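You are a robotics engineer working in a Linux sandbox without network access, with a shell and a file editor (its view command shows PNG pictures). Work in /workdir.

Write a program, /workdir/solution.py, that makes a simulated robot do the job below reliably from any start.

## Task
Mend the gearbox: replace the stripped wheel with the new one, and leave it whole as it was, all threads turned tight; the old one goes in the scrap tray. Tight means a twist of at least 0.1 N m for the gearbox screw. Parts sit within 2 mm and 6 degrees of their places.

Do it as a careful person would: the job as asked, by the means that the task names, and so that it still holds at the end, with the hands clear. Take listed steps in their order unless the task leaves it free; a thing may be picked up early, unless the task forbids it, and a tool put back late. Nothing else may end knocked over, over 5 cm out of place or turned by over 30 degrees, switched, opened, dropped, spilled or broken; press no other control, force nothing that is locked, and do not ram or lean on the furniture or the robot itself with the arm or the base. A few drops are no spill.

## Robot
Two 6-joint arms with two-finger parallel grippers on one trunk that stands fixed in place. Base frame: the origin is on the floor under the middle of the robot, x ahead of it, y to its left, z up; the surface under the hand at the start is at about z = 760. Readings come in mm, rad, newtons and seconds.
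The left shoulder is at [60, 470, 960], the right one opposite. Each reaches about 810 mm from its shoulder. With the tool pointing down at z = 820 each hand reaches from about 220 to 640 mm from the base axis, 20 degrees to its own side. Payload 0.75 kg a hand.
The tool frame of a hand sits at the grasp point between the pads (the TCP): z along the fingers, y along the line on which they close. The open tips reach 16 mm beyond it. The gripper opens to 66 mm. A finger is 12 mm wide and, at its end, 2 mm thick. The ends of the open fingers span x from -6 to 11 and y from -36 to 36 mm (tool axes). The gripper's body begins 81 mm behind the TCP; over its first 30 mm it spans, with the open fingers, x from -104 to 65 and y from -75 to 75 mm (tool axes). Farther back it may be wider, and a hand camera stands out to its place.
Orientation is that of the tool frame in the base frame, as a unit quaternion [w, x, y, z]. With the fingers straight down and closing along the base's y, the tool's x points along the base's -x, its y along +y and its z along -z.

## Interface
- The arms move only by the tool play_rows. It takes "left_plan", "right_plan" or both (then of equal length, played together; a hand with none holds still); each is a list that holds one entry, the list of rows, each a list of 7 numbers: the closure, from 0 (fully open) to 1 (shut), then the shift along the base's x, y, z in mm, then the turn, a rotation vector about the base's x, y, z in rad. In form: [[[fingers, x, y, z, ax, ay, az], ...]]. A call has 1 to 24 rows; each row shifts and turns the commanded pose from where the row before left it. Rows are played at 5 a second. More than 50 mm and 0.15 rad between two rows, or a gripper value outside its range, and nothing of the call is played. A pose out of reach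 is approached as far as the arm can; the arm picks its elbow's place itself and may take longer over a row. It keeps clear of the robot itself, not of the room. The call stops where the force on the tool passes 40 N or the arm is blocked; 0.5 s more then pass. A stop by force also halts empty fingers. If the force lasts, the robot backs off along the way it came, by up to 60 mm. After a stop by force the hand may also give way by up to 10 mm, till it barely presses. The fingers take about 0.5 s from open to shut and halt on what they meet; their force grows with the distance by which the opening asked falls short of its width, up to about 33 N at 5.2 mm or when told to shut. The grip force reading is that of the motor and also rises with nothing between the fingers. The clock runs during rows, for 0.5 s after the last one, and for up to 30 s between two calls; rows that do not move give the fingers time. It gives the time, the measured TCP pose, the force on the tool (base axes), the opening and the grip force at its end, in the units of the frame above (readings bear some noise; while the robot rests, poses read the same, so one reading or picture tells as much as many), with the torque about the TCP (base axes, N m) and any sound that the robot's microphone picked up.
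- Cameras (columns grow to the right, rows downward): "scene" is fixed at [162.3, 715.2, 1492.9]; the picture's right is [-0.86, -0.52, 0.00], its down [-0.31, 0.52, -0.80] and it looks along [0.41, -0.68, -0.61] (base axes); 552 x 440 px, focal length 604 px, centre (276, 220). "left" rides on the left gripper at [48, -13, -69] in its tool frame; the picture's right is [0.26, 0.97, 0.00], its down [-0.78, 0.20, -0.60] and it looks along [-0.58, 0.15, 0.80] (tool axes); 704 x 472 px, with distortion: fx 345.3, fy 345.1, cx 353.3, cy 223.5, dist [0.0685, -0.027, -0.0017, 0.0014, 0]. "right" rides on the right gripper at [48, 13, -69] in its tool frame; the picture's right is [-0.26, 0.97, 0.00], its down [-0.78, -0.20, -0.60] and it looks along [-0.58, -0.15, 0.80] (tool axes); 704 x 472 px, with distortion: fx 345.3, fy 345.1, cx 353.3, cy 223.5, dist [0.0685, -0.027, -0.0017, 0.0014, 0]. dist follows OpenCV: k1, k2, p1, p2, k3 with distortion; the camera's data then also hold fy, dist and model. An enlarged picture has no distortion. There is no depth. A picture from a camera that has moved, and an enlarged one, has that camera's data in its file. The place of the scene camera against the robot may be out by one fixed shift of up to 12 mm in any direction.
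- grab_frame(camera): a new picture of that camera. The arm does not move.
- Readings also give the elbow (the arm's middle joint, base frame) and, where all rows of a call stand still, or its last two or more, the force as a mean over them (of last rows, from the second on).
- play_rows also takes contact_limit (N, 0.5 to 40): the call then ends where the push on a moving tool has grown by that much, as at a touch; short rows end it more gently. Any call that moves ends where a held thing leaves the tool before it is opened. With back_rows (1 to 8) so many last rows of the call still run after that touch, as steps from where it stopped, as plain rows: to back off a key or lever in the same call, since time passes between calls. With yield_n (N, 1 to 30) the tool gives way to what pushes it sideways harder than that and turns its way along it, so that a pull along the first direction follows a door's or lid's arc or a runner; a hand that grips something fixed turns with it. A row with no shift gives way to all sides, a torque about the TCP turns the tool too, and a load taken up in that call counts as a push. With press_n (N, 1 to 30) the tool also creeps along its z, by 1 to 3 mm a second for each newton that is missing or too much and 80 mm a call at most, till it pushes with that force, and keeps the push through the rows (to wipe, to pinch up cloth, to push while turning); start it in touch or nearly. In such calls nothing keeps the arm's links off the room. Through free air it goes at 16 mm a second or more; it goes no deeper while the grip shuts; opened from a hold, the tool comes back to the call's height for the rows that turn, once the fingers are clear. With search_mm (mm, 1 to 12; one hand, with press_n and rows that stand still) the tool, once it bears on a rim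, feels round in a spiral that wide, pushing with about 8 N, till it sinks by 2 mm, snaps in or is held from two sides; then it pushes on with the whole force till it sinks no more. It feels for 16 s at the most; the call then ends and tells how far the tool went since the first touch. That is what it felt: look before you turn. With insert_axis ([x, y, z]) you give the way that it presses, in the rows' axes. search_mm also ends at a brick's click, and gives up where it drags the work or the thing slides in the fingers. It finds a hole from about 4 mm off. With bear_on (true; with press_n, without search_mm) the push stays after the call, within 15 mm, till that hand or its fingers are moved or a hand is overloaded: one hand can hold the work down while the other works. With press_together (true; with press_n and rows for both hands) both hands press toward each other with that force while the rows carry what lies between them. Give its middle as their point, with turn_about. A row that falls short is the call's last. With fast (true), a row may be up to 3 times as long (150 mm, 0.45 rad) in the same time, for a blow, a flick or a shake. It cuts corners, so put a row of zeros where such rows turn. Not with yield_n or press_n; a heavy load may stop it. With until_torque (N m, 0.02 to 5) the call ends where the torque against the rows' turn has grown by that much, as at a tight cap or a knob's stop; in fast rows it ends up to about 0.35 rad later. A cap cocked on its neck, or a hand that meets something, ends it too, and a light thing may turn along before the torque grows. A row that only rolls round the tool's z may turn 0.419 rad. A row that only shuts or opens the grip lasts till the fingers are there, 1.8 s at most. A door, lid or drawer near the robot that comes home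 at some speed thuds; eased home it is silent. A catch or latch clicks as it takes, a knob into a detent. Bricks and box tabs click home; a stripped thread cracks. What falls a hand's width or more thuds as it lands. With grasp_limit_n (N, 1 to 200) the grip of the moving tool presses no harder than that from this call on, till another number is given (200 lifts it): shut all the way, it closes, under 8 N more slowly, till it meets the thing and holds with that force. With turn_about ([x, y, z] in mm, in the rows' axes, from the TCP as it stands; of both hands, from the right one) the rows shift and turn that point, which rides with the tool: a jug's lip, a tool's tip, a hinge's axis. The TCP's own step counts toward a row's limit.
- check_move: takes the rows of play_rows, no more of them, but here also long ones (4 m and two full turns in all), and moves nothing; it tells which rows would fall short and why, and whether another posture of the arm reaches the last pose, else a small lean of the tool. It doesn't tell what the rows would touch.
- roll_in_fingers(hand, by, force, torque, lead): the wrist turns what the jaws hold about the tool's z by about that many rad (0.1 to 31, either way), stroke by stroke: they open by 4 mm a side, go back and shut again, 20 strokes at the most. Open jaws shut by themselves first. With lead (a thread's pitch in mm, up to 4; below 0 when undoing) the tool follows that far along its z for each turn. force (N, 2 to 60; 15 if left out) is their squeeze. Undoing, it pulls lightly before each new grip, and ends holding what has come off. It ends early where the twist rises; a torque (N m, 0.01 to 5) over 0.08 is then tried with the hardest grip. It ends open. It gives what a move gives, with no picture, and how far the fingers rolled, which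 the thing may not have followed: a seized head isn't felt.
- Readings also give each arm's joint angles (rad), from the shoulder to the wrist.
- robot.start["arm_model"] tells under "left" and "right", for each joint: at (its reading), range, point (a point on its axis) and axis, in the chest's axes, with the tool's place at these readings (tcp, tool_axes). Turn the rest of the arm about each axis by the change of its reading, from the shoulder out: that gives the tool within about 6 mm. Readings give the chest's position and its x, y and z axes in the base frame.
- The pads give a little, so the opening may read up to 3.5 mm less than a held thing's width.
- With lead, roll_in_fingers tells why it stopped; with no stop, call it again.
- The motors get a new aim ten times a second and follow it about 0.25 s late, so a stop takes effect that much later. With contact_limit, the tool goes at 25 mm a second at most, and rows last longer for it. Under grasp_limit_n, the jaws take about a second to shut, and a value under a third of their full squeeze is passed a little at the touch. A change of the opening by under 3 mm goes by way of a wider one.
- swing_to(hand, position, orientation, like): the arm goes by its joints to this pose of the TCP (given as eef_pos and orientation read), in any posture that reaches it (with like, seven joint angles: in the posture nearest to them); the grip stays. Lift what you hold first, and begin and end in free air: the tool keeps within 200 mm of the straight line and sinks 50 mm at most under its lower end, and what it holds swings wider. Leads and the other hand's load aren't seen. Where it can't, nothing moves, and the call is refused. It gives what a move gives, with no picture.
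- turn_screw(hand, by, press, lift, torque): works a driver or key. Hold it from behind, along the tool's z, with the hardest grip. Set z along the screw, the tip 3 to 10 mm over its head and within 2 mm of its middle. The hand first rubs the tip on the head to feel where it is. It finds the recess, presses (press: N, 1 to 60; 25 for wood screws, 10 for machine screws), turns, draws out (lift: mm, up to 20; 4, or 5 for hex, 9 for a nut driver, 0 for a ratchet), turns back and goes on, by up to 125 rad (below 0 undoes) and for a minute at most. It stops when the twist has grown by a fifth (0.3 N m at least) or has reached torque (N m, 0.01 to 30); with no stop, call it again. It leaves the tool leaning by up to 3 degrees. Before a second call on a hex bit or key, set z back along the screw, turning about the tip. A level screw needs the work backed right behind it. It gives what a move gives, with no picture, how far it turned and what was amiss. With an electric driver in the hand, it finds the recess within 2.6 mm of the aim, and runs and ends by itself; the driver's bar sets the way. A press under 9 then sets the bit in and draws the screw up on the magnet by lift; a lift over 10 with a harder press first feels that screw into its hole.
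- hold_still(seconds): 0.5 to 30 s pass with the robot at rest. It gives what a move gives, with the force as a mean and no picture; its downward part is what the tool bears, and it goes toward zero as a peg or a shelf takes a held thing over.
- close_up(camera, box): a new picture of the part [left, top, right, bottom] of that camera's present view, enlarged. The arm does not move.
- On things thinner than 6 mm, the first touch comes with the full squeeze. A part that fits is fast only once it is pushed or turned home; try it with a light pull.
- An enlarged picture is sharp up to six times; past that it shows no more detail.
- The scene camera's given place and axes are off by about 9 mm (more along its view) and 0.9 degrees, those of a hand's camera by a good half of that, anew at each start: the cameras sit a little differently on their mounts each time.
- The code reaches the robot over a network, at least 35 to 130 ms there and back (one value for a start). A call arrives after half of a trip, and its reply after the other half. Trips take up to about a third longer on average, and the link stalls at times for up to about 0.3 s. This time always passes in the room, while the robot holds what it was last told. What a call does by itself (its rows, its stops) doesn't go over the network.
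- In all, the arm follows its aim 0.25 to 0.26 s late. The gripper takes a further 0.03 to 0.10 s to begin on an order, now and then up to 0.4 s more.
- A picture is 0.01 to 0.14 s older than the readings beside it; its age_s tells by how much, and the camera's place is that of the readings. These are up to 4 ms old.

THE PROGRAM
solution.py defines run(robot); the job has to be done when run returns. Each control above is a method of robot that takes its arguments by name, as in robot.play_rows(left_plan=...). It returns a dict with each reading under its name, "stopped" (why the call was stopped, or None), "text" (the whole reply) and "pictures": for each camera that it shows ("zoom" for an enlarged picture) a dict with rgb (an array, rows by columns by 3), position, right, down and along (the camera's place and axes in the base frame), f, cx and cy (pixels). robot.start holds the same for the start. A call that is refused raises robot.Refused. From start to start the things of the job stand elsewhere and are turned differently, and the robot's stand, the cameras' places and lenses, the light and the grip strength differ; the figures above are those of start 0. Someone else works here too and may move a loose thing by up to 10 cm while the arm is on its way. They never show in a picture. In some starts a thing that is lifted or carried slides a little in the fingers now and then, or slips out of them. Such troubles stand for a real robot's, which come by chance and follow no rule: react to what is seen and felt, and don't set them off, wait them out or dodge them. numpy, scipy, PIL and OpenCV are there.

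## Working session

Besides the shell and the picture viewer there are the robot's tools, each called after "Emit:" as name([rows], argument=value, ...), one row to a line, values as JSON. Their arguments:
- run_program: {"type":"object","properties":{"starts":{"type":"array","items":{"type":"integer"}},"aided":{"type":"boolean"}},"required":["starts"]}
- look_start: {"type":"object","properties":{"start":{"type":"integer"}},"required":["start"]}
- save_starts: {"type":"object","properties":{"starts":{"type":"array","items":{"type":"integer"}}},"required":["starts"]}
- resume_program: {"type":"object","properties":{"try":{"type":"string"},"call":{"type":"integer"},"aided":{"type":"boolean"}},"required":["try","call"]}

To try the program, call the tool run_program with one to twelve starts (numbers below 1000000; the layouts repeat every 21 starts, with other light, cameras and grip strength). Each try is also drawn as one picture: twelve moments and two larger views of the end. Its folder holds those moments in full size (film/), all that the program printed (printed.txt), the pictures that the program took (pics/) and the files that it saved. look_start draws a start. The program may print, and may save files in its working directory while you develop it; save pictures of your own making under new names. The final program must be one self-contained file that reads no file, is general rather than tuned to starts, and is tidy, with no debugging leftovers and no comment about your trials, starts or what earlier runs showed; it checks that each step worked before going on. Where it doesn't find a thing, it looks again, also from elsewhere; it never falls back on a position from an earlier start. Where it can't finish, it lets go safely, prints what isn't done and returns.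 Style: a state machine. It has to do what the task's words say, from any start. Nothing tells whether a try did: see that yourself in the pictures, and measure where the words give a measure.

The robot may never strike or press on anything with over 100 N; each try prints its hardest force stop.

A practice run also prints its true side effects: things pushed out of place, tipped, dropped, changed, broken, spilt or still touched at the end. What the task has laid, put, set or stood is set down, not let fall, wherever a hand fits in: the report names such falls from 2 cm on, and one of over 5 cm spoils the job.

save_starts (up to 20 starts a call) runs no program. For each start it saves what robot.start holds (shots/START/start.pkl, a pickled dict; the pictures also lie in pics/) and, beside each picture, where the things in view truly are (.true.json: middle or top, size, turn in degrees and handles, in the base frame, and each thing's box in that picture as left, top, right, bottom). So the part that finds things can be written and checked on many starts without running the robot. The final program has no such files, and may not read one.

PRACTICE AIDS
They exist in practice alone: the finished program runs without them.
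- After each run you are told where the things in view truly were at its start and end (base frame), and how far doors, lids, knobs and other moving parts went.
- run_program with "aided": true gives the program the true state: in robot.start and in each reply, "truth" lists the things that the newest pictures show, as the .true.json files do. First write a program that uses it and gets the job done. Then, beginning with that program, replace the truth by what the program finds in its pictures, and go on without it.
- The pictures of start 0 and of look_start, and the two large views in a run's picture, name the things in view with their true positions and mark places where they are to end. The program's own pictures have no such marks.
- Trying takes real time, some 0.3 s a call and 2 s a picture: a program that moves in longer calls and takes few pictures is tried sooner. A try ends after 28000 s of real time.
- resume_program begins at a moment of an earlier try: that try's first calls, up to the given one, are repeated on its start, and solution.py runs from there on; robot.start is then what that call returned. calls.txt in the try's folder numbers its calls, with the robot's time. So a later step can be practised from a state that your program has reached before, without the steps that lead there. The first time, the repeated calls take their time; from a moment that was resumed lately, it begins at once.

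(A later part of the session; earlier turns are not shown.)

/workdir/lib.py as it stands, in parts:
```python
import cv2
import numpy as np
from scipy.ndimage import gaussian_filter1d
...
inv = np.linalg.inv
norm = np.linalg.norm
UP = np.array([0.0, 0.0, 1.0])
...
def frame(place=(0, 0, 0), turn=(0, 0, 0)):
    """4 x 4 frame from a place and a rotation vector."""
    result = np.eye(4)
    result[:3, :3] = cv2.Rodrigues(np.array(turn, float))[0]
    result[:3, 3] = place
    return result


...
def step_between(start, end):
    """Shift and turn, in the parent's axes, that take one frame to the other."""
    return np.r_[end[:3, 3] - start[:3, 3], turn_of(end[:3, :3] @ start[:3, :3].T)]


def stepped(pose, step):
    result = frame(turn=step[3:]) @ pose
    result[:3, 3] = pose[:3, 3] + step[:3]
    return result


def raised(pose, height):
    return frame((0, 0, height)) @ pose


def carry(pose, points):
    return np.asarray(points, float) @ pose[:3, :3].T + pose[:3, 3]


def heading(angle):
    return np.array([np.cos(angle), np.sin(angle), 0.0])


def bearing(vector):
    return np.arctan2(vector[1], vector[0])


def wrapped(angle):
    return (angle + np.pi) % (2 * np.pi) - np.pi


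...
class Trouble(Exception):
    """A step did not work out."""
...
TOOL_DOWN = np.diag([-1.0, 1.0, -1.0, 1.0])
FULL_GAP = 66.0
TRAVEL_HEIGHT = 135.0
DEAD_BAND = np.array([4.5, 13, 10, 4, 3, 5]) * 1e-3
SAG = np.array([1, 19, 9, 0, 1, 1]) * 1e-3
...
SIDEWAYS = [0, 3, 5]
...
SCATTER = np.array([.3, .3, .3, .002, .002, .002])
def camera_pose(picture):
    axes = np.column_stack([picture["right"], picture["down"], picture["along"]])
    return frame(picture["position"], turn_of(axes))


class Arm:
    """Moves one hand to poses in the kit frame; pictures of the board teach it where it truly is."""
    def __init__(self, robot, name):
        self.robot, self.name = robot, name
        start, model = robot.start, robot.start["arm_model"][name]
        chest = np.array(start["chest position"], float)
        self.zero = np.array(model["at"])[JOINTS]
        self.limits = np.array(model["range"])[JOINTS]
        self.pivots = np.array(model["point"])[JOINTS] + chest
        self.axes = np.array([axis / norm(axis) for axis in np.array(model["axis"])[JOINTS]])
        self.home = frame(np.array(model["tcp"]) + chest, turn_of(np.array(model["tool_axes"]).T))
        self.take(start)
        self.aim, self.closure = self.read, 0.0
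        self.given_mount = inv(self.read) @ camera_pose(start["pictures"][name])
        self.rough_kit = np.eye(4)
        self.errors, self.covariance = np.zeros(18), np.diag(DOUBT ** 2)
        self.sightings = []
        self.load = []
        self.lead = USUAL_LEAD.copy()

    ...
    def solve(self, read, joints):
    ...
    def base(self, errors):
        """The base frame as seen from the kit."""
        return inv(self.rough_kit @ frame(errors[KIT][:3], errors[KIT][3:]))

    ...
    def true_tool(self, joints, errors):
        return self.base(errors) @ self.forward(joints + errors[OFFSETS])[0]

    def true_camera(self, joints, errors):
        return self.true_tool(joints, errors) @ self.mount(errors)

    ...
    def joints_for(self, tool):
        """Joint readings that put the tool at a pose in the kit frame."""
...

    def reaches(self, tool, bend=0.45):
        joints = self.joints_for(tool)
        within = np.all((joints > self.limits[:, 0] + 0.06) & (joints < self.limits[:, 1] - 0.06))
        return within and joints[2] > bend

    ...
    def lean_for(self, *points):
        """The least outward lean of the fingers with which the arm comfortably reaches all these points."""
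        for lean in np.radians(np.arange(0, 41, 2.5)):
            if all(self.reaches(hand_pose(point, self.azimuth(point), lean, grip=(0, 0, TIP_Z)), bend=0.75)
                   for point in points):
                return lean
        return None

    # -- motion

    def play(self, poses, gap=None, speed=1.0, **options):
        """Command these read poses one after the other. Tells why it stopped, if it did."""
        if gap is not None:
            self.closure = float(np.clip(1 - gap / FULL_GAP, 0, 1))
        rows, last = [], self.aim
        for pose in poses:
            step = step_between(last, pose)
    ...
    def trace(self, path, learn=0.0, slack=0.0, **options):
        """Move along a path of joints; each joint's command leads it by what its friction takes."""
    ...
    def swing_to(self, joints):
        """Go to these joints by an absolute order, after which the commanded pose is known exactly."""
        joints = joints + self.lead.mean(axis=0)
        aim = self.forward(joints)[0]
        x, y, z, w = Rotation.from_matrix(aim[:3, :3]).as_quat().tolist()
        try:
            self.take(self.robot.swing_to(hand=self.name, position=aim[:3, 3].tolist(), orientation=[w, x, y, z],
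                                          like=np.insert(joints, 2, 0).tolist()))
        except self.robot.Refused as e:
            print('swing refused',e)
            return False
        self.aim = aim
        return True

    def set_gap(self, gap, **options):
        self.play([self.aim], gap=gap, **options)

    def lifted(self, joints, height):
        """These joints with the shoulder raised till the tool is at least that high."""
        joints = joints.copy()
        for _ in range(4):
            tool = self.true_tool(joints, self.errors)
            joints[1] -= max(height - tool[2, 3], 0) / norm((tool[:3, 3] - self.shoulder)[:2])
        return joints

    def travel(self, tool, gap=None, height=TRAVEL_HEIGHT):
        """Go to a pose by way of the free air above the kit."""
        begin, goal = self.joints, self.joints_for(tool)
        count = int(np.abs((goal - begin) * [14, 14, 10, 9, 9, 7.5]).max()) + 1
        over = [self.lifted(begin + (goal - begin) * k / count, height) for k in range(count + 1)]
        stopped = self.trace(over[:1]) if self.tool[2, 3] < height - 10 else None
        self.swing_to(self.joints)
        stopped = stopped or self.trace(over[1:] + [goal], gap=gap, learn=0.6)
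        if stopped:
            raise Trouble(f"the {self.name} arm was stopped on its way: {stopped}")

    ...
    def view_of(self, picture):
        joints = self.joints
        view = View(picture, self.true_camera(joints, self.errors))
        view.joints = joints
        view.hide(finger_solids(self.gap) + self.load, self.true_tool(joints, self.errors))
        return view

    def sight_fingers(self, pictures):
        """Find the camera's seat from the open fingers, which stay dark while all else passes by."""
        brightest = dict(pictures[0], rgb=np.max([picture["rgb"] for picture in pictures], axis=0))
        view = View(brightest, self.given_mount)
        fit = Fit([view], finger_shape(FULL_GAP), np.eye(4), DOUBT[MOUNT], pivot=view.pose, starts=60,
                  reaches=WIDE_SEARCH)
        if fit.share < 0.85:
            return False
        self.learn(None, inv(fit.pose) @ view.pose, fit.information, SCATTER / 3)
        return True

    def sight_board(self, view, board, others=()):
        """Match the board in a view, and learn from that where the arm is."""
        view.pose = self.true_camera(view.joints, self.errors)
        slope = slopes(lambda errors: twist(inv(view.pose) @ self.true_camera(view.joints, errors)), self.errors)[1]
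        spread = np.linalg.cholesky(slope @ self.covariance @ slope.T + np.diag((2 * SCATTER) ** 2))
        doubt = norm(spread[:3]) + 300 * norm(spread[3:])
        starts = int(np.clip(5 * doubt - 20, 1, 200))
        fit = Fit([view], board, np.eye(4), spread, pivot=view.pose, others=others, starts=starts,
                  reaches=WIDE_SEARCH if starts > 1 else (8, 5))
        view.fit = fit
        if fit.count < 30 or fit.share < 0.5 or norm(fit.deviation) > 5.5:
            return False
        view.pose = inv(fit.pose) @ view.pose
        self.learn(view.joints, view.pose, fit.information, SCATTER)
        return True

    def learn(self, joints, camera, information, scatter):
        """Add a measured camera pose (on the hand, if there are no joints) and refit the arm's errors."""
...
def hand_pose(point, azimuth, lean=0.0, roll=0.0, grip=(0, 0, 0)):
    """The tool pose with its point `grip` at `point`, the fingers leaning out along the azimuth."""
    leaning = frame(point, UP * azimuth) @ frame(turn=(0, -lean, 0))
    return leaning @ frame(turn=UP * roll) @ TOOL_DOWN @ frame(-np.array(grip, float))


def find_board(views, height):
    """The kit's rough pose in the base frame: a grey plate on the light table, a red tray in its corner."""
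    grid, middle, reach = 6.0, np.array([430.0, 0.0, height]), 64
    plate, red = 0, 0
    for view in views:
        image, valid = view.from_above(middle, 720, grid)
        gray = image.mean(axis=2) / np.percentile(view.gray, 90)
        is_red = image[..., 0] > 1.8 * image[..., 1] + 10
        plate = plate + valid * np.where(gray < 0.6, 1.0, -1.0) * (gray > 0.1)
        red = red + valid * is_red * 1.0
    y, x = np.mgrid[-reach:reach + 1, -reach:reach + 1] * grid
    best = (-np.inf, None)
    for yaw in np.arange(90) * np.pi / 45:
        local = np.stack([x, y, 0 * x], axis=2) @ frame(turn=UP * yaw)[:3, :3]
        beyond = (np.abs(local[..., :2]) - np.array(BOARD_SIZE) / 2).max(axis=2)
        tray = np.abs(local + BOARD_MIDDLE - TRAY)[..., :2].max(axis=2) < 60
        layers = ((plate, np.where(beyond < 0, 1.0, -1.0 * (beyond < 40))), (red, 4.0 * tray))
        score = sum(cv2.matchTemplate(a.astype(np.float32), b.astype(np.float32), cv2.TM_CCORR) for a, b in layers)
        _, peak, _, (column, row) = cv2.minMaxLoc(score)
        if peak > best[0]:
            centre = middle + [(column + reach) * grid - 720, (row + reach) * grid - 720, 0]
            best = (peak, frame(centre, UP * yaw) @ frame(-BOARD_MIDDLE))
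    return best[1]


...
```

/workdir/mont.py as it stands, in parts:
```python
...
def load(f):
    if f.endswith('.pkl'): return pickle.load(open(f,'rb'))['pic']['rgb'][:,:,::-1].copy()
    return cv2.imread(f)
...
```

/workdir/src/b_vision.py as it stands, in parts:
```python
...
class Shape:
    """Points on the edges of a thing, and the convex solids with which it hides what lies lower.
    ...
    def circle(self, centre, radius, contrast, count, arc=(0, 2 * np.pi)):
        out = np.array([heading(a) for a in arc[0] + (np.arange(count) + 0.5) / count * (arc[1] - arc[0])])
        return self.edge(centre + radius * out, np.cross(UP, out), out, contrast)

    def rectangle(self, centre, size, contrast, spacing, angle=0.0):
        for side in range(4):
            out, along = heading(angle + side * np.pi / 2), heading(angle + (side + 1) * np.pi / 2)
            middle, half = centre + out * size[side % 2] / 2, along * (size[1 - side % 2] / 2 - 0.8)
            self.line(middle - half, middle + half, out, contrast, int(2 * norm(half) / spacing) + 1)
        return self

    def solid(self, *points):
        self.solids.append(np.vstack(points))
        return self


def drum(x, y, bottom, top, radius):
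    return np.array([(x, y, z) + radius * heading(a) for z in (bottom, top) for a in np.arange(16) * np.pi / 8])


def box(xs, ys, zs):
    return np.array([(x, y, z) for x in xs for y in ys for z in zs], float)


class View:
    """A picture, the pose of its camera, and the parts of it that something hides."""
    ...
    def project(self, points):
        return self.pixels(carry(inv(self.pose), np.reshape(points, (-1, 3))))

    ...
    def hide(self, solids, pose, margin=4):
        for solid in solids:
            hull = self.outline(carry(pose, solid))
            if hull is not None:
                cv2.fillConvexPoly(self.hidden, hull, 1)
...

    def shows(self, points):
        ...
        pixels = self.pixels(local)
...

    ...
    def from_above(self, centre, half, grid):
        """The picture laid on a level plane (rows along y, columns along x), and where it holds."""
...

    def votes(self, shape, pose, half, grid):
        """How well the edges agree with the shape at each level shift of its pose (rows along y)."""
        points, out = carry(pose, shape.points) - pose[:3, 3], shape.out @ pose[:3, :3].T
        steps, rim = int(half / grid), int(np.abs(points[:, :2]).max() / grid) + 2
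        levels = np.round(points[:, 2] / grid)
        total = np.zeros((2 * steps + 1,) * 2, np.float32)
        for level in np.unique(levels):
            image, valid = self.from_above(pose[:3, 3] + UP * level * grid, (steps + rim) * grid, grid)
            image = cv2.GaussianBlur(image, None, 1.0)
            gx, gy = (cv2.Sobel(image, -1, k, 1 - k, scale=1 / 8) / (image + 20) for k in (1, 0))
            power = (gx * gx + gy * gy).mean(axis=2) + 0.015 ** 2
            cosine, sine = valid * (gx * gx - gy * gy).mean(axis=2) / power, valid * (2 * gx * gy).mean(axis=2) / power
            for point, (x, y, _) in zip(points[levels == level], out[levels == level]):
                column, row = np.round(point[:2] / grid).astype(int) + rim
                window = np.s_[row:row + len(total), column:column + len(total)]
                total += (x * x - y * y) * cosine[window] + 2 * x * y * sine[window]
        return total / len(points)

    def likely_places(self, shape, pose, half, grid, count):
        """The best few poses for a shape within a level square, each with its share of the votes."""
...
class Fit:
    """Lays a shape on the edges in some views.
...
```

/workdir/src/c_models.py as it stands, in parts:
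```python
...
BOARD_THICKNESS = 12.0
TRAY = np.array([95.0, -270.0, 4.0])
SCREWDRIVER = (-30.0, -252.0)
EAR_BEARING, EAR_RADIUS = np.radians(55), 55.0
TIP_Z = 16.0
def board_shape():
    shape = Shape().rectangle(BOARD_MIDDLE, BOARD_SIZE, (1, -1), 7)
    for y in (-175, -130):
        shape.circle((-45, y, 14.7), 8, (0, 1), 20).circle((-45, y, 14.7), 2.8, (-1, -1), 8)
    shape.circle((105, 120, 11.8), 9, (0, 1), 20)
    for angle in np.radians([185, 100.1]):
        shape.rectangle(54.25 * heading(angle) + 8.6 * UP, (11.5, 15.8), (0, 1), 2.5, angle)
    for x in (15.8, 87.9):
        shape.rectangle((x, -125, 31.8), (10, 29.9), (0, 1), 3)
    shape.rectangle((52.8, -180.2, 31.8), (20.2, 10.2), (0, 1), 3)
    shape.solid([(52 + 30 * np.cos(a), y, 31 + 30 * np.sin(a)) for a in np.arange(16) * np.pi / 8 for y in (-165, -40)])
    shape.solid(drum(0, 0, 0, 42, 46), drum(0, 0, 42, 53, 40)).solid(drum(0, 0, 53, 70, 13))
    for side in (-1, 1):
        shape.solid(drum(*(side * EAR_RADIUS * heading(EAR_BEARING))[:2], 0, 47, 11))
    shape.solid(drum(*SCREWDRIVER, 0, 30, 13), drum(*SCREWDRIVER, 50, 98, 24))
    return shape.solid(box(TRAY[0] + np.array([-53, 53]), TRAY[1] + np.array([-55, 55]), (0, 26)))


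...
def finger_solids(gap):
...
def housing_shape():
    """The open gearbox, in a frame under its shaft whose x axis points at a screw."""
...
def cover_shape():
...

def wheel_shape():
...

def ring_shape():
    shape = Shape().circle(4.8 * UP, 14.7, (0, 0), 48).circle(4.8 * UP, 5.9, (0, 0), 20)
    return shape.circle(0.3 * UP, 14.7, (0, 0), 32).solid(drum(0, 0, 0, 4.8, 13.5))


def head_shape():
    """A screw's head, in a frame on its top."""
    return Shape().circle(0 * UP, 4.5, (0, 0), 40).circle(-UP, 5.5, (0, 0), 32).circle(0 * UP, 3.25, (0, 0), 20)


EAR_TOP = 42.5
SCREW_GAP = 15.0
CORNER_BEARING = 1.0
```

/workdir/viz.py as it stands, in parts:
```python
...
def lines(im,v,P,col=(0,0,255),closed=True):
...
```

View /workdir/v/m.png

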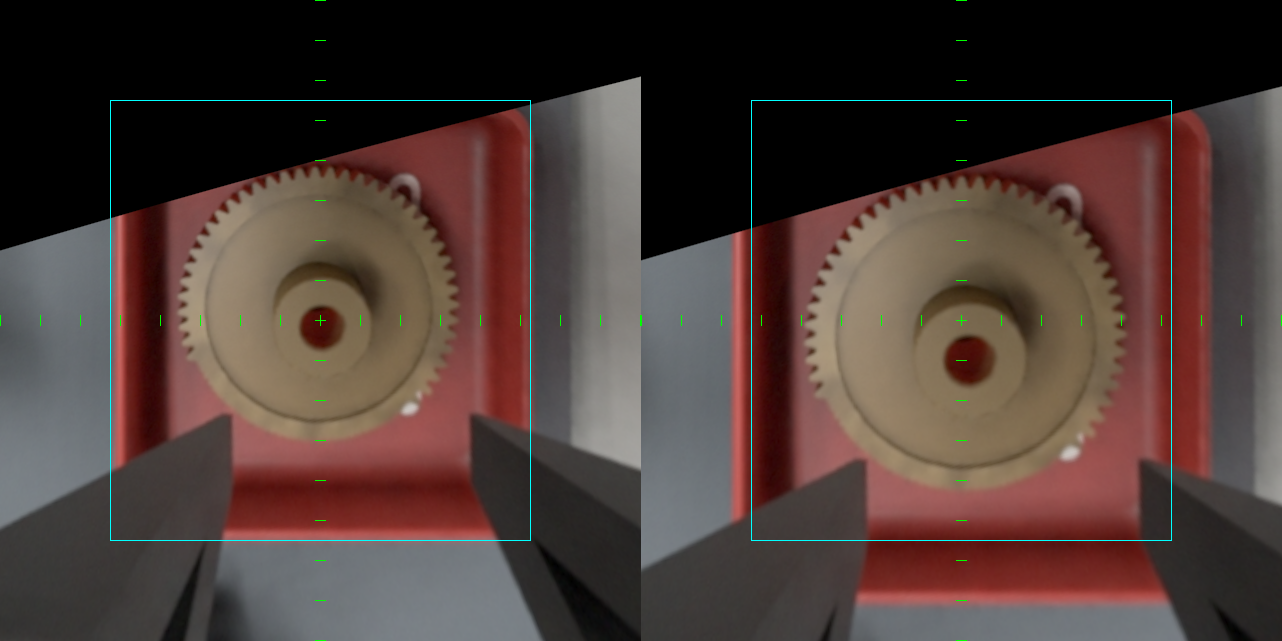

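```bash
cd /workdir; cp -r src src_old; python3 - <<'E'
import re
p='src/a_geometry.py'; s=open(p).read()
s=s.replace("import cv2\nimport numpy as np","from collections import Counter\nfrom dataclasses import dataclass\nfrom enum import Enum\n\nimport cv2\nimport numpy as np")
s=s.replace('''def wrapped(angle):''','''def yaw_of(pose):
    return bearing(pose[:3, 0])


def tilt_of(pose):
    return np.arccos(min(pose[2, 2], 1))


def wrapped(angle):''')
open(p,'w').write(s)

p='src/b_vision.py'; s=open(p).read()
s=s.replace('''    def votes(self''','''    def tint(self, points):
        """Red over blue at these points, against that of the whole picture."""
        ratio = (self.rgb[..., 0] + 5) / (self.rgb[..., 2] + 5)
        column, row = self.project(points[self.shows(points)]).round().astype(int).T
        return np.median(ratio[row, column]) / np.median(ratio[::4, ::4]) if len(row) else 0.0

    def votes(self''')
open(p,'w').write(s)

p='src/c_models.py'; s=open(p).read()
s=s[:s.index('def ring_shape')]+'''def ring_shape():
    shape = Shape().circle(4.5 * UP, 14.85, (0, 0), 48).circle(4.7 * UP, 5.7, (0, 0), 20)
    return shape.circle(0.4 * UP, 14.85, (0, 0), 32).solid(drum(0, 0, 0, 4.5, 13.6))


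def head_shape():
    """A screw's head, in a frame on its top."""
    return Shape().circle(0 * UP, 4.5, (0, 0), 40).circle(-UP, 5.5, (0, 0), 32).circle(0 * UP, 3.25, (0, 0), 20)


@dataclass(frozen=True, eq=False)
class Part:
    """A loose thing, in a frame under its middle."""
    name: str
    shape: Shape
    face: tuple  # radius and height of a circle on which its colour shows
    tint: tuple  # least and most red over blue
    footprint: tuple = ()  # x and radius of discs that cover it
    height: float = 0.0
    tips: float = 0.0  # how high the fingertips stand when they hold it
    width: float = 0.0  # between the fingers
    seat: float = 0.0  # height of its bottom in the gearbox
    entry: float = 0.0  # how far above the seat it first meets the gearbox
    symmetry: int = 72


BOARD, HOUSING, HEAD = board_shape(), housing_shape(), head_shape()
COVER = Part("cover", cover_shape(), (27, 18), (0.5, 1.35), ((0, 46), (-EAR_RADIUS, 10), (EAR_RADIUS, 10)),
             height=35, tips=21, width=27, seat=34, entry=12, symmetry=2)
RING = Part("thrust ring", ring_shape(), (10.5, 5), (1.45, 9), ((0, 22),),
            height=5, tips=-0.5, width=28.5, seat=42, entry=10)
WHEEL = dict(footprint=((0, 37),), height=28, tips=15.5, width=22.8, seat=14, entry=38)
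OLD_WHEEL = Part("stripped wheel", wheel_shape(), (21, 14), (1.22, 3), **WHEEL)
NEW_WHEEL = Part("new wheel", wheel_shape(), (21, 14), (0.7, 1.22), **WHEEL)
TRAY = Part("scrap tray", Shape().rectangle(22 * UP, (104, 109.5), (0, 0), 3), (47, 12), (1.5, 30), height=22)
'''
s=s.replace("TRAY = np.array([95.0, -270.0, 4.0])","TRAY_PLACE = np.array([95.0, -270.0, 4.0])").replace("box(TRAY[0] + np.array([-53, 53]), TRAY[1] + np.array([-55, 55])","box(TRAY_PLACE[0] + np.array([-53, 53]), TRAY_PLACE[1] + np.array([-55, 55])")
s=s.replace("EAR_BEARING, EAR_RADIUS = np.radians(55), 55.0","EAR_BEARING, EAR_RADIUS, EAR_TOP = np.radians(55), 55.0, 42.5\nFIXTURES = [(0, 0, 66), (105, 120, 10), (70, 228, 5)]  # x, y and radius of what stands on the free half of the board")
open(p,'w').write(s)

p='src/d_arm.py'; s=open(p).read()
s=s.replace("- TRAY)","- TRAY_PLACE)")
s=s.replace("        self.load = []\n","").replace("finger_solids(self.gap) + self.load","finger_solids(self.gap)")
s=s.replace('''        self.given_mount = inv(self.read) @ camera_pose(start["pictures"][name])
''','''        self.first_picture, self.first_joints = start["pictures"][name], self.joints
        self.given_mount = inv(self.read) @ camera_pose(self.first_picture)
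''')
a=s.index("    def reaches(self"); b=s.index("    # -- motion")
s=s[:a]+'''    def reaches(self, tool, bend):
        joints = self.joints_for(tool)
        within = np.all((joints > self.limits[:, 0] + 0.06) & (joints < self.limits[:, 1] - 0.06))
        return within and joints[2] > bend

    def azimuth(self, point):
        return bearing(np.asarray(point) - self.shoulder)

    def distance(self, point):
        return norm((np.asarray(point) - self.shoulder)[:2])

    def least_lean(self, poses_at):
        """The least outward lean of the fingers with which the arm comfortably reaches the poses for that lean."""
        for lean in np.radians(np.arange(10, 46, 2.5)):
            if all(self.reaches(pose, bend=0.8 - 0.5 * lean) for pose in poses_at(lean)):
                return lean
        raise Trouble(f"the {self.name} arm does not reach there")

'''+s[b:]
s=s.replace('''        except self.robot.Refused as e:
            print('swing refused',e)
            return False''','''        except self.robot.Refused:
            return False''')
s=s.replace("def set_gap(self, gap, **options):\n        self.play([self.aim], gap=gap, **options)","def set_gap(self, gap):\n        self.play([self.aim], gap=gap)")
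a=s.index("    def travel(self"); b=s.index("    def sight_fingers")
s=s[:a]+'''    def travel(self, tool, gap=None):
        """Go to a pose by way of the free air above the kit."""
        begin, goal, here = self.joints, self.joints_for(tool), self.tool
        height = min(TRAVEL_HEIGHT, max(here[2, 3], tool[2, 3]) + norm((tool - here)[:2, 3]) / 2)
        count = int(np.abs((goal - begin) * [14, 14, 10, 9, 9, 7.5]).max()) + 1
        over = [self.lifted(begin + (goal - begin) * k / count, height) for k in range(count + 1)]
        if here[2, 3] < height - 15:
            self.go(over[:1])
        self.swing_to(self.joints)
        self.go(over[1:] + [goal], gap=gap, learn=0.6)

    def go(self, path, **options):
        stopped = self.trace(path, **options)
        if stopped:
            raise Trouble(f"the {self.name} arm was stopped: {stopped}")

    def glide(self, *tools, **options):
        """Go through these poses in straight lines."""
        self.go([self.joints_for(tool) for tool in tools], **options)

    def miss(self, tool):
        """The way from the fingertips to where they are in that pose."""
        return carry(tool, TIP) - carry(self.tool, TIP)

    def come_down(self, tool, rise, within, shift=(0, 0, 0), gap=None):
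        """Come straight down till the fingertips are within so many mm of a pose; gives the shift of the aim that does it.

        The sideways joints are brought home above the pose, always from the same side.
        """
        shift, back_up = np.array(shift, float), []
        for _ in range(6):
            goal, above = (self.joints_for(raised(frame(shift) @ tool, z)) for z in (0, rise))
            above[SIDEWAYS] = goal[SIDEWAYS]
            aside = above.copy()
            aside[SIDEWAYS] -= 0.012
            self.go(back_up + [aside, above, goal], gap=gap)
            miss = self.miss(tool)
            if norm(miss[:2]) < within and abs(miss[2]) < 1.5:
                return shift
            if miss[2] < -7:
                break
            shift += 0.6 * np.clip(miss, -3, 3)
            back_up = [self.joints_for(raised(self.tool, rise))]
        raise Trouble(f"the {self.name} hand does not get down to its place")

    def park(self):
        point = carry(self.base(self.errors), (310, np.sign(self.pivots[1][1]) * 340, 1040))
        return hand_pose(point, self.azimuth(point))

    # -- looking

    def picture(self, box_=None):
        if box_ is None:
            return self.robot.grab_frame(camera=self.name)["pictures"][self.name]
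        return self.robot.close_up(camera=self.name, box=box_)["pictures"]["zoom"]

    def view_of(self, picture, joints=None):
        joints = self.joints if joints is None else joints
        view = View(picture, self.true_camera(joints, self.errors))
        view.picture, view.joints = picture, joints
        view.hide(finger_solids(self.gap), self.true_tool(joints, self.errors))
        return view

    def look(self):
        """A new view, after the board in it has corrected the arm's idea of where it is."""
        view = self.view_of(self.picture())
        self.sight_board(view)
        return view

    def look_closely(self, point, width):
        """An enlarged view of so many pixels' width round a point."""
        whole = View(self.first_picture, self.true_camera(self.joints, self.errors))
        half = whole.size * width / whole.size[0] / 2
        middle = np.clip(whole.project(point)[0], half, whole.size - half)
        return self.view_of(self.picture(np.r_[middle - half, middle + half].astype(int).tolist()))

'''+s[b:]
s=s.replace("    def park(self):\n","    def rest_pose(self):\n")
s=s.replace("def sight_board(self, view, board, others=()):","def sight_board(self, view):").replace("Fit([view], board, np.eye(4), spread, pivot=view.pose, others=others, starts=starts,","Fit([view], BOARD, np.eye(4), spread, pivot=view.pose, starts=starts,")
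s=s.replace('''        view.pose = inv(fit.pose) @ view.pose
        self.learn(view.joints, view.pose, fit.information, SCATTER)
''','''        self.learn(view.joints, inv(fit.pose) @ view.pose, fit.information, SCATTER)
        view.pose = self.true_camera(view.joints, self.errors)
''')
s=s.replace('''def find_board(''','''def grasp_pose(point, azimuth, lean):
    """The tool pose that holds a thing upright over a point, the fingertips' lower corner level with it."""
    x = 2.5 + 8 * lean
    return hand_pose(point + UP * (9 - x) * np.sin(lean), azimuth, lean, grip=(x, 0, TIP_Z))


def find_board(''')
s=s.replace("FULL_GAP = 66.0\n","FULL_GAP = 66.0\nTIP = np.array([4.0, 0.0, TIP_Z])\n")
open(p,'w').write(s)
E
rm src/g_screws.py
cat > src/e_screws.py <<'E'


# ---------------------------------------------------------------- a screw, turned between the fingertips

TURN = 2 * np.pi
THREAD = 6.0  # mm that a screw travels from tight to free, one a turn
HEAD_TOP, HEAD_WIDTH = 47.0, 9.7
HOVER = 61.0
SHORT_STROKE = 0.95
CORNER_BEARING = 1.0  # turned by this much from the cover, an open finger's corner comes too near its wall


class Screw:
    def __init__(self, arm, place):
        self.arm, self.place = arm, place * [1, 1, 0]
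        self.tight_height = None
        self.shift = np.array([0.0, 0.0, -1.5])
        azimuth = arm.azimuth(place)
        for self.lean in np.radians([0, 15, 20, 25]):
            self.stance = grasp_pose(np.zeros(3), azimuth, self.lean)
            angles = [a for a in np.linspace(-2.9, 2.9, 117) if arm.reaches(self.pose(a, HOVER), bend=0.3)]
            if len(angles) > 30:
                break
        else:
            raise Trouble("a screw is out of reach")
        inward = bearing(place) - azimuth
        self.angles = [a for a in angles if abs(abs(wrapped(a - inward)) - CORNER_BEARING) > 0.4]
        self.angle = None

    def pose(self, angle, height):
        return frame(self.place + UP * height, UP * angle) @ self.stance

    def arc(self, first, last):
        count = int(abs(last - first) / (0.14 if self.lean else 0.38)) + 1
        return np.linspace(first, last, count + 1)[1:]

    def span(self, angle):
        """The angles at which to grip and to let go, for a stroke of that angle or as much of it as can be."""
        return min(((a, b) for a in self.angles for b in self.angles),
                   key=lambda pair: abs(pair[1] - pair[0] - angle) + 0.01 * abs(sum(pair)))

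    def sight_head(self):
        """A close view, and a point on the line of sight to the middle of the head's top."""
        guess = frame(self.place + UP * (HEAD_TOP + THREAD / 2))
        view = self.arm.look_closely(guess[:3, 3], 150)
        votes, head = view.likely_places(HEAD, guess, 7, 0.15, 1)[0]
        if votes < 0.25:
            raise Trouble("a screw's head is not to be seen")
        return view, head[:3, 3]

    def rise(self):
        """Find the head from two sides; tells how far it stands above where it was tight."""
        arm, across, total = self.arm, [], 0
        for roll in (-1.45, 1.45)[::1 if arm.joints[5] < 0 else -1]:
            above = self.place + UP * (HOVER + 3)
            arm.travel(hand_pose(above, arm.azimuth(above), self.lean, roll, grip=(0, 0, TIP_Z)), gap=30)
            view, point = self.sight_head()
            ray = point - view.pose[:3, 3]
            across.append(np.eye(3) - np.outer(ray, ray) / (ray @ ray))
            total = total + across[-1] @ point
        top = np.linalg.solve(sum(across), total)
        if max(norm(plane @ (top - point)) for plane in across[1:]) > 1.5 or not -2 < top[2] - HEAD_TOP < THREAD + 4:
            raise Trouble("two views of a screw disagree")
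        self.place, self.angle = top * [1, 1, 0], None
        if self.tight_height is None:
            self.tight_height = top[2]
        return top[2] - self.tight_height

    def hover(self, angle, gap):
        """Bring the open fingers over the head at that angle."""
        if self.angle is None:
            self.arm.travel(self.pose(angle, HOVER), gap=gap)
        else:
            self.arm.glide(raised(self.arm.tool, 10), *[self.pose(a, HOVER) for a in self.arc(self.angle, angle)])
            self.arm.set_gap(gap)
        self.arm.swing_to(self.arm.joints)
        self.angle = angle

    def stroke(self, last):
        """From the hover: stand the fingertips on the cover's ear, grip the head, turn it and let go."""
        arm, first = self.arm, self.angle
        target = self.pose(first, EAR_TOP + 0.5)
        self.shift = arm.come_down(target, 17, within=2, shift=self.shift, gap=15)
        self.shift[:2] += 0.35 * arm.miss(target)[:2]
        arm.set_gap(0)
        if abs(arm.gap - HEAD_WIDTH) > 1.8:
            raise Trouble("the fingers missed a screw's head")
        held = inv(self.pose(first, 0)) @ arm.tool
        arm.glide(*[self.pose(a, 0.8 * (a - first) / TURN) @ held for a in self.arc(first, last)], slack=0.03)
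        kept = arm.gap > HEAD_WIDTH - 1.8
        arm.set_gap(13.5)
        self.angle = last
        return kept

    def turn(self, turns):
        """Turn by so many turns, outward if above 0."""
        left = turns * TURN
        while abs(left) > 0.5:
            first, last = self.span(left)
            self.hover(first, 15)
            self.stroke(last)
            left -= last - first
        self.withdraw()

    def withdraw(self):
        self.arm.glide(raised(self.arm.tool, 22))
        self.angle = None

    def recess(self):
        """The pattern of the head's recess, seen from above."""
        view, point = self.sight_head()
        gray = view.from_above(point, 2.9, 0.1)[0].mean(axis=2)
        return cv2.GaussianBlur(gray, None, 1) - cv2.GaussianBlur(gray, None, 6)

    def undo(self):
        for _ in range(5):
            left = THREAD - self.rise()
            if left < 0.7:
                return self.turn(1.2)
            self.turn(left + 0.2)
        raise Trouble("a screw does not come out")

    def run_in(self):
        """Turn the screw in till less than a turn is left."""
        for _ in range(5):
            left = min(self.rise(), THREAD)
            if left < 1.0:
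                return
            self.turn(0.5 - left)
        raise Trouble("a screw does not go in")

    def tighten(self):
        """Short strokes, till the head stands still while the fingers, at full squeeze, slip round it."""
        first, last = self.span(-SHORT_STROKE)
        self.hover(first, 24)
        before, slips = self.recess(), 0
        for _ in range(20):
            kept = self.stroke(last)
            self.hover(first, 24)
            after = self.recess()
            still = cv2.matchTemplate(before, after[4:-4, 4:-4], cv2.TM_CCOEFF_NORMED).max() > 0.85
            before, slips = after, slips + kept if still else 0
            if slips == 3 and self.rise() < 0.9:
                return
            if slips == 3:
                break
        raise Trouble("a screw does not come tight on its seat")
E
cat > src/f_job.py <<'E'


# ---------------------------------------------------------------- finding and moving the parts

BOARD_HEIGHT = 772.0
CARRY_HEIGHT = 76.0
# Where each camera first looks at the board from: the point below the hand, its height, the hand's roll.
SURVEY = {"right": [((0, -70), 170, 0.0), ((10, -130), 150, 1.7), ((-10, -90), 140, -1.7), ((-20, -50), 115, 0.3)],
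          "left": [((10, 70), 170, 0.0), ((20, 130), 150, -1.7), ((10, 90), 140, 1.7), ((10, 50), 115, -0.3)]}
SEARCH = [(20, 200), (110, 180), (-40, 110), (80, 300), (-60, 280), (90, 40), (0, 0), (-50, -120), (90, -140), (60, -270)]
LEVEL = [2, 2, 1, .02, .02, .1]
TILTED = [4, 4, 6, .2, .2, .1]
SEATED = [.5, .5, 3, .03, .03, .03]


def recognised(view, part, fit):
    radius, height = part.face
    tint = view.tint(carry(fit.pose, drum(0, 0, height, height, radius)))
    return fit.share > 0.6 and fit.count > 0.3 * len(part.shape.points) and part.tint[0] < tint < part.tint[1]


def spot(view, part, guess, half):
    """The pose of a part in a view, sought in a square round a guess; None if it is not there."""
    seeds = [guess] + [pose for _, pose in view.likely_places(part.shape, guess, half, 1, 3)]
    if part.symmetry == 2:
        seeds = [seed @ frame(turn=UP * yaw) for seed in seeds for yaw in np.arange(12) * np.pi / 12]
    fits = sorted((Fit([view], part.shape, seed, LEVEL, reaches=(5, 3)) for seed in seeds), key=lambda f: -f.score)
    level = [fit for fit in fits if recognised(view, part, fit)]
    if level and level[0].share > 0.8:
        return level[0].pose
    tilted = [Fit([view], part.shape, fit.guess, TILTED, starts=12, reaches=(10, 6)) for fit in fits[:3]]
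    ranked = [(fit.score + 6, fit) for fit in level] + [(fit.score, fit) for fit in tilted if recognised(view, part, fit)]
    return max(ranked, key=lambda entry: entry[0])[1].pose if ranked else None


class Bench:
    """Both arms, and what is known of where the parts are."""

    def __init__(self, robot):
        self.robot = robot
        self.arms = {name: Arm(robot, name) for name in ("right", "left")}
        self.at_work = None
        self.held = None
        self.gearbox = frame(turn=UP * EAR_BEARING)
        self.places = {part: self.seat(part) for part in (COVER, RING, OLD_WHEEL)}
        self.places[TRAY] = frame(TRAY_PLACE)
        self.taken = []

    def seat(self, part):
        return raised(self.gearbox, part.seat)

    def use(self, arm):
        """Park the other arm, so that this one has the room."""
        if self.at_work not in (None, arm):
            self.at_work.travel(self.at_work.rest_pose())
        self.at_work = arm
        return arm

    def nearest_arm(self, *points):
        return min(self.arms.values(), key=lambda arm: max(arm.distance(point) for point in points))

    # -- looking

    def locate_kit(self):
        """Find the board, and teach each arm from several views where it truly is."""
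        views = {arm: arm.view_of(arm.first_picture, arm.first_joints) for arm in self.arms.values()}
        kit = find_board(views.values(), BOARD_HEIGHT)
        for arm, view in views.items():
            arm.rough_kit = kit
            arm.sight_board(view)
            arm.swing_to(arm.joints_for(arm.rest_pose()))
        for arm, view in views.items():
            self.use(arm)
            pictures, sightings = [view.picture], 0
            for point, height, roll in SURVEY[arm.name]:
                away = np.r_[point, 0] - arm.shoulder * [1, 1, 0]
                place = arm.shoulder * [1, 1, 0] + away * min(1, 545 / norm(away)) + UP * height
                arm.travel(hand_pose(place, bearing(away), roll=roll), gap=FULL_GAP)
                pictures.append(arm.picture())
                sightings += arm.sight_board(arm.view_of(pictures[-1]))
            if sightings < 3 or not arm.sight_fingers(pictures):
                raise Trouble(f"the {arm.name} camera does not make out the board and the fingers")

    def look_at(self, arm, point, roll=0.0, distance=70):
        point = np.r_[point[:2], max(point[2], 30)]

        def outlook(lean):
            return [hand_pose(point, arm.azimuth(point), lean, roll, grip=(-14, 0, distance))]

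        self.use(arm).travel(*outlook(arm.least_lean(outlook)), gap=FULL_GAP)
        return arm.look()

    def look_for(self, arm, part, guess):
        view = self.look_at(arm, guess[:3, 3] + UP * part.height / 2)
        pose = spot(view, part, guess, 25)
        if pose is None:
            pose = spot(view, part, frame(guess[:3, 3] * [1, 1, 0]), 130)
            if pose is not None:
                pose = spot(self.look_at(arm, pose[:3, 3] + UP * part.height / 2), part, pose, 25)
        return pose

    def search(self, part, around):
        """Places where wide views from one lookout after the other seem to show the part."""
        for roll in (0.0, 1.7, -1.7):
            for point in sorted(SEARCH, key=lambda point: norm(point - around[:2])):
                point = np.r_[point, 30]
                pose = spot(self.look_at(self.nearest_arm(point), point, roll, distance=150), part,
                            frame(point * [1, 1, 0]), 200)
                if pose is not None:
                    yield pose

    def find(self, part, arm):
        """Where the part is now, as this arm sees it: looks where it was last, and then all over the board."""
        last = self.places.get(part)
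        pose = None if last is None else self.look_for(arm, part, last)
        candidates = self.search(part, np.array(SEARCH[0]) if last is None else last[:3, 3])
        while pose is None:
            guess = next(candidates, None)
            if guess is None:
                raise Trouble(f"the {part.name} is nowhere to be seen")
            pose = self.look_for(arm, part, guess)
        self.places[part] = pose
        return pose

    def open_gearbox(self, arm):
        """A view into the gearbox, which also tells how it stands in its cradle."""
        for roll in (0.0, 0.6, -0.6):
            view = self.look_at(arm, UP * 40, roll)
            fit = Fit([view], HOUSING, self.gearbox, [1, 1, .2, .003, .003, .02], starts=4)
            if fit.share > 0.55 and fit.count > 50:
                self.gearbox = frame(fit.pose[:3, 3] * [1, 1, 0], UP * yaw_of(fit.pose))
                return view
        raise Trouble("the open gearbox is not to be made out")

    def is_seated(self, part, view):
        fit = Fit([view], part.shape, self.seat(part), SEATED, starts=4)
        if not recognised(view, part, fit):
            return False
        self.places[part] = fit.pose
        return norm(fit.step[:3]) < 1.8 and norm(fit.step[3:]) < 0.06

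    def free_place(self, part):
        """A pose on the board that leaves room round the part, not far from the gearbox."""
        def discs(thing, pose):
            return [(*carry(pose, (x, 0, 0))[:2], radius) for x, radius in thing.footprint]

        others = np.array(FIXTURES + self.taken + [disc for other, pose in self.places.items() if other is not part
                                                   for disc in discs(other, pose)])

        def merit(pose):
            room = min((norm(others[:, :2] - (x, y), axis=1) - others[:, 2] - radius).min()
                       for x, y, radius in discs(part, pose))
            return min(room, 22) - 0.03 * norm(pose[:2, 3])

        rim = part.footprint[0][1]
        return max((frame((x, y, 0), UP * yaw_of(self.gearbox))
                    for x in np.arange(rim - 88, 115, 6) for y in np.arange(70, 298 - rim, 6)), key=merit)

    # -- handling

    def move(self, arm, part, target, azimuth, entry=0.0):
        """Take a part from where it was just seen to a pose; there the fingers lean along the azimuth."""
        def swerve(pose):
            return abs(wrapped(yaw_of(pose) - yaw_of(target) + azimuth - arm.azimuth(pose[:3, 3])))

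        def grasp(lean):
            return grasp_pose(UP * part.tips, azimuth - yaw_of(target), lean)

        source = min((self.places[part] @ frame(turn=UP * TURN * k / part.symmetry) for k in range(part.symmetry)),
                     key=swerve)
        lean = arm.least_lean(lambda lean: [pose @ grasp(lean) for pose in (source, target, aloft(source), aloft(target))])
        self.pick(arm, part, source, source @ grasp(lean))
        self.put(target, entry)

    def pick(self, arm, part, pose, tool):
        rise = part.height - part.tips + 10
        self.use(arm).travel(raised(tool, rise + 8), gap=part.width + 14)
        arm.come_down(tool, rise, within=2, shift=-UP)
        arm.set_gap(0)
        if abs(arm.gap - part.width) > 2.5:
            raise Trouble(f"the fingers missed the {part.name}")
        in_hand = inv(arm.tool) @ pose
        in_hand[1, 3] = (inv(tool) @ pose)[1, 3]
        self.held = (part, in_hand)
        self.lift()

    def lift(self):
        arm, (part, in_hand) = self.at_work, self.held
        rise = CARRY_HEIGHT - (arm.tool @ in_hand)[2, 3]
        if rise > 0:
            arm.glide(*[raised(arm.tool, z) for z in np.linspace(0, rise, int(rise / 15) + 2)[1:]])

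    def check_hold(self):
        """Make sure that the part is still in the fingers, and see how it sits there."""
        arm, (part, in_hand) = self.at_work, self.held
        if abs(arm.gap - part.width) > 3:
            raise Trouble(f"the {part.name} has left the fingers")
        view = arm.look_closely(carry(arm.tool, TIP), 280) if part is RING else arm.view_of(arm.picture())
        fit = Fit([view], part.shape, arm.tool @ in_hand, [3, .7, 3, .02, .1, .03], pivot=arm.tool @ frame((3, 0, 10)),
                  starts=12, reaches=(16, 10, 6))
        if fit.share > 0.5:
            self.held = (part, inv(arm.tool) @ fit.pose)
        return self.held[1]

    def put(self, target, entry):
        """Carry the held part to a pose, bring it down through the last mm of its entry, and let go once it rests."""
        arm, (part, in_hand) = self.at_work, self.held
        start = aloft(arm.tool @ in_hand)
        way = step_between(start, aloft(target))
        count = int(norm(way[:3]) / 45) + 1
        arm.swing_to(arm.joints)
        arm.glide(*[stepped(start, way * k / count) @ inv(in_hand) for k in range(1, count + 1)])
        for nudge in [np.zeros(3)] + [1.3 * heading(k * TURN / 3) for k in range(3 if entry else 0)]:
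            tool = frame(nudge) @ target @ inv(self.check_hold())
            shift = arm.come_down(raised(tool, entry + 6), 16, within=0.9 if entry else 3)
            if self.lower(frame(shift) @ tool, entry + 6) < 2.2:
                self.places[part], self.held = target, None
                arm.set_gap(part.width + 12)
                arm.glide(raised(arm.tool, part.height - part.tips + 20))
                return
            self.lift()
        if not entry:
            self.taken.append((*target[:2, 3], 20))
        raise Trouble(f"the {part.name} does not go down to its place")

    def lower(self, tool, height):
        """Go down to a pose in steps and press lightly; tells how far above it the hand has come to a halt."""
        arm = self.at_work
        for z in np.linspace(height, -3, int((height + 3) / 9) + 2)[1:]:
            arm.glide(raised(tool, z))
            if -arm.miss(raised(tool, z))[2] > 4.5:
                break
        return -arm.miss(tool)[2]

    def let_go(self):
        """Set down what is held, free the fingers and lift them clear."""
        arm = self.at_work
        for _ in range(3):
            if self.held is None:
                break
            part, in_hand = self.held
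            if abs(arm.gap - part.width) > 3:
                self.places[part], self.held = frame((arm.tool @ in_hand)[:3, 3] * [1, 1, 0]), None
                break
            try:
                self.lift()
                self.put(self.places[TRAY] if arm.name == "right" else self.free_place(part), 0)
            except Trouble as trouble:
                print(f"setting down: {trouble}")
        if arm is not None and self.held is None:
            arm.set_gap(min(arm.gap + 6, FULL_GAP))
            arm.trace([arm.joints_for(raised(arm.tool, 30))])


def aloft(pose):
    return raised(pose, CARRY_HEIGHT - pose[2, 3])
E
cat > src/g_states.py <<'E'


# ---------------------------------------------------------------- the state machine

class State(Enum):
    LOCATE = "find the gearbox"
    UNDO_SCREWS = "undo the screws"
    COVER_OFF = "take off the cover"
    RING_OFF = "take off the thrust ring"
    SCRAP_WHEEL = "put the stripped wheel in the scrap tray"
    WHEEL_ON = "fit the new wheel"
    RING_ON = "fit the thrust ring"
    COVER_ON = "fit the cover"
    DO_UP_SCREWS = "turn the screws tight"
    CLEAR = "take the hands away"
    DONE = "done"


TRIES = 5


class Job:
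    """Each state does its step, checks it and names the next; after a Trouble it is entered afresh."""

    def __init__(self, robot):
        self.bench = Bench(robot)
        self.left, self.right = self.bench.arms["left"], self.bench.arms["right"]
        self.state = State.LOCATE
        self.failures = Counter()
        self.screws, self.undone, self.tight = [], set(), set()

    def run(self):
        while self.state is not State.DONE:
            try:
                self.state = self.step()
            except (Trouble, self.bench.robot.Refused) as trouble:
                print(f"{self.state.value}: {trouble}")
                self.failures[self.state] += 1
                self.bench.let_go()
                if self.failures[self.state] == TRIES:
                    return self.give_up()
        print("The gearbox is mended.")

    def step(self):
        return getattr(self, self.state.name.lower())()

    def give_up(self):
        states = list(State)
        print("Not done: " + "; ".join(state.value for state in states[states.index(self.state):-2]))
        self.clear()

    def locate(self):
        bench = self.bench
        bench.locate_kit()
        bench.find(NEW_WHEEL, self.left)
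        cover = bench.find(COVER, self.left)
        yaw = EAR_BEARING + wrapped(2 * (yaw_of(cover) - EAR_BEARING)) / 2
        bench.gearbox = frame(cover[:3, 3] * [1, 1, 0], UP * yaw)
        places = carry(bench.gearbox, [(EAR_RADIUS, 0, 0), (-EAR_RADIUS, 0, 0)])
        self.screws = [Screw(bench.nearest_arm(place), place) for place in places]
        return State.UNDO_SCREWS

    def undo_screws(self):
        for screw in sorted(self.screws, key=lambda screw: screw.arm is self.left):
            if screw not in self.undone:
                self.bench.use(screw.arm)
                screw.undo()
                self.undone.add(screw)
        return State.COVER_OFF

    def take_off(self, part):
        bench, arm = self.bench, self.left
        if norm(bench.find(part, arm)[:2, 3]) < 70:
            bench.move(arm, part, bench.free_place(part), arm.azimuth(np.zeros(3)))
            if norm(bench.find(part, arm)[:2, 3]) < 70:
                raise Trouble(f"the {part.name} is still on the gearbox")

    def cover_off(self):
        self.take_off(COVER)
        return State.RING_OFF

    def ring_off(self):
        self.take_off(RING)
        return State.SCRAP_WHEEL

    def scrap_wheel(self):
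        bench, arm = self.bench, self.right

        def in_tray():
            wheel = bench.find(OLD_WHEEL, arm)
            return np.abs(carry(inv(tray), wheel[:3, 3])).max() < 15 and tilt_of(wheel) < 0.15

        tray = bench.find(TRAY, arm)
        if not in_tray():
            bench.move(arm, OLD_WHEEL, frame(tray[:3, 3]), np.pi / 2)
            if not in_tray():
                raise Trouble("the stripped wheel does not lie in the tray")
        return State.WHEEL_ON

    def fit(self, part):
        bench, arm = self.bench, self.left
        if not self.is_seated(part):
            bench.find(part, arm)
            bench.move(arm, part, bench.seat(part), arm.azimuth(np.zeros(3)), part.entry)
            if not self.is_seated(part):
                raise Trouble(f"the {part.name} does not sit in its place")

    def is_seated(self, part):
        bench = self.bench
        if part is COVER and norm(bench.places[COVER][:2, 3]) < 20:
            return bench.is_seated(part, bench.look_at(self.left, UP * 50))
        return bench.is_seated(part, bench.open_gearbox(self.left))

    def wheel_on(self):
        self.fit(NEW_WHEEL)
        return State.RING_ON

    def ring_on(self):
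        self.fit(RING)
        return State.COVER_ON

    def cover_on(self):
        self.fit(COVER)
        return State.DO_UP_SCREWS

    def do_up_screws(self):
        for screw in sorted(self.screws, key=lambda screw: screw.arm is self.right):
            if screw not in self.tight:
                self.bench.use(screw.arm)
                screw.run_in()
                screw.tighten()
                self.tight.add(screw)
        return State.CLEAR

    def clear(self):
        if self.bench.at_work is not None:
            self.bench.at_work.travel(self.bench.at_work.rest_pose())
        return State.DONE


def run(robot):
    Job(robot).run()
E
./build.sh; python3 - <<'E'
import sys; sys.path.insert(0,'/workdir')
from lib import *
import pickle,time
class R: start=pickle.load(open('/workdir/shots/0/start.pkl','rb'))
b=Bench(R)
worst=[]
for x in range(-70,150,20):
  for y in range(90,320,25):
    b.places[COVER]=b.seat(COVER); b.places[RING]=b.seat(RING)
    b.places[NEW_WHEEL]=frame((x,y,0)); t=time.time(); c=b.free_place(COVER); t=time.time()-t
    D=[(*carry(c,(dx,0,0))[:2],r) for dx,r in COVER.footprint]; O=np.array(FIXTURES+[(x,y,37)])
    room=min((norm(O[:,:2]-(u,v),axis=1)-O[:,2]-r).min() for u,v,r in D)
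    worst.append((round(room,1),x,y,c[:2,3].tolist()))
print(sorted(worst)[:12],t)
E
```

```text
[(np.float64(7.8), -30, 190, [42.0, 130.0]), (np.float64(8.6), -30, 165, [114.0, 184.0]), (np.float64(8.6), -10, 165, [114.0, 184.0]), (np.float64(8.6), -10, 190, [114.0, 184.0]), (np.float64(8.6), 10, 190, [114.0, 184.0]), (np.float64(8.8), 10, 215, [-42.0, 118.0]), (np.float64(9.1), -10, 215, [36.0, 130.0]), (np.float64(10.7), -50, 165, [42.0, 142.0]), (np.float64(10.7), 30, 190, [-42.0, 250.0]), (np.float64(14.2), 30, 215, [-42.0, 124.0]), (np.float64(15.4), -30, 215, [36.0, 142.0]), (np.float64(15.5), -50, 190, [36.0, 142.0])] 0.10055780410766602
```

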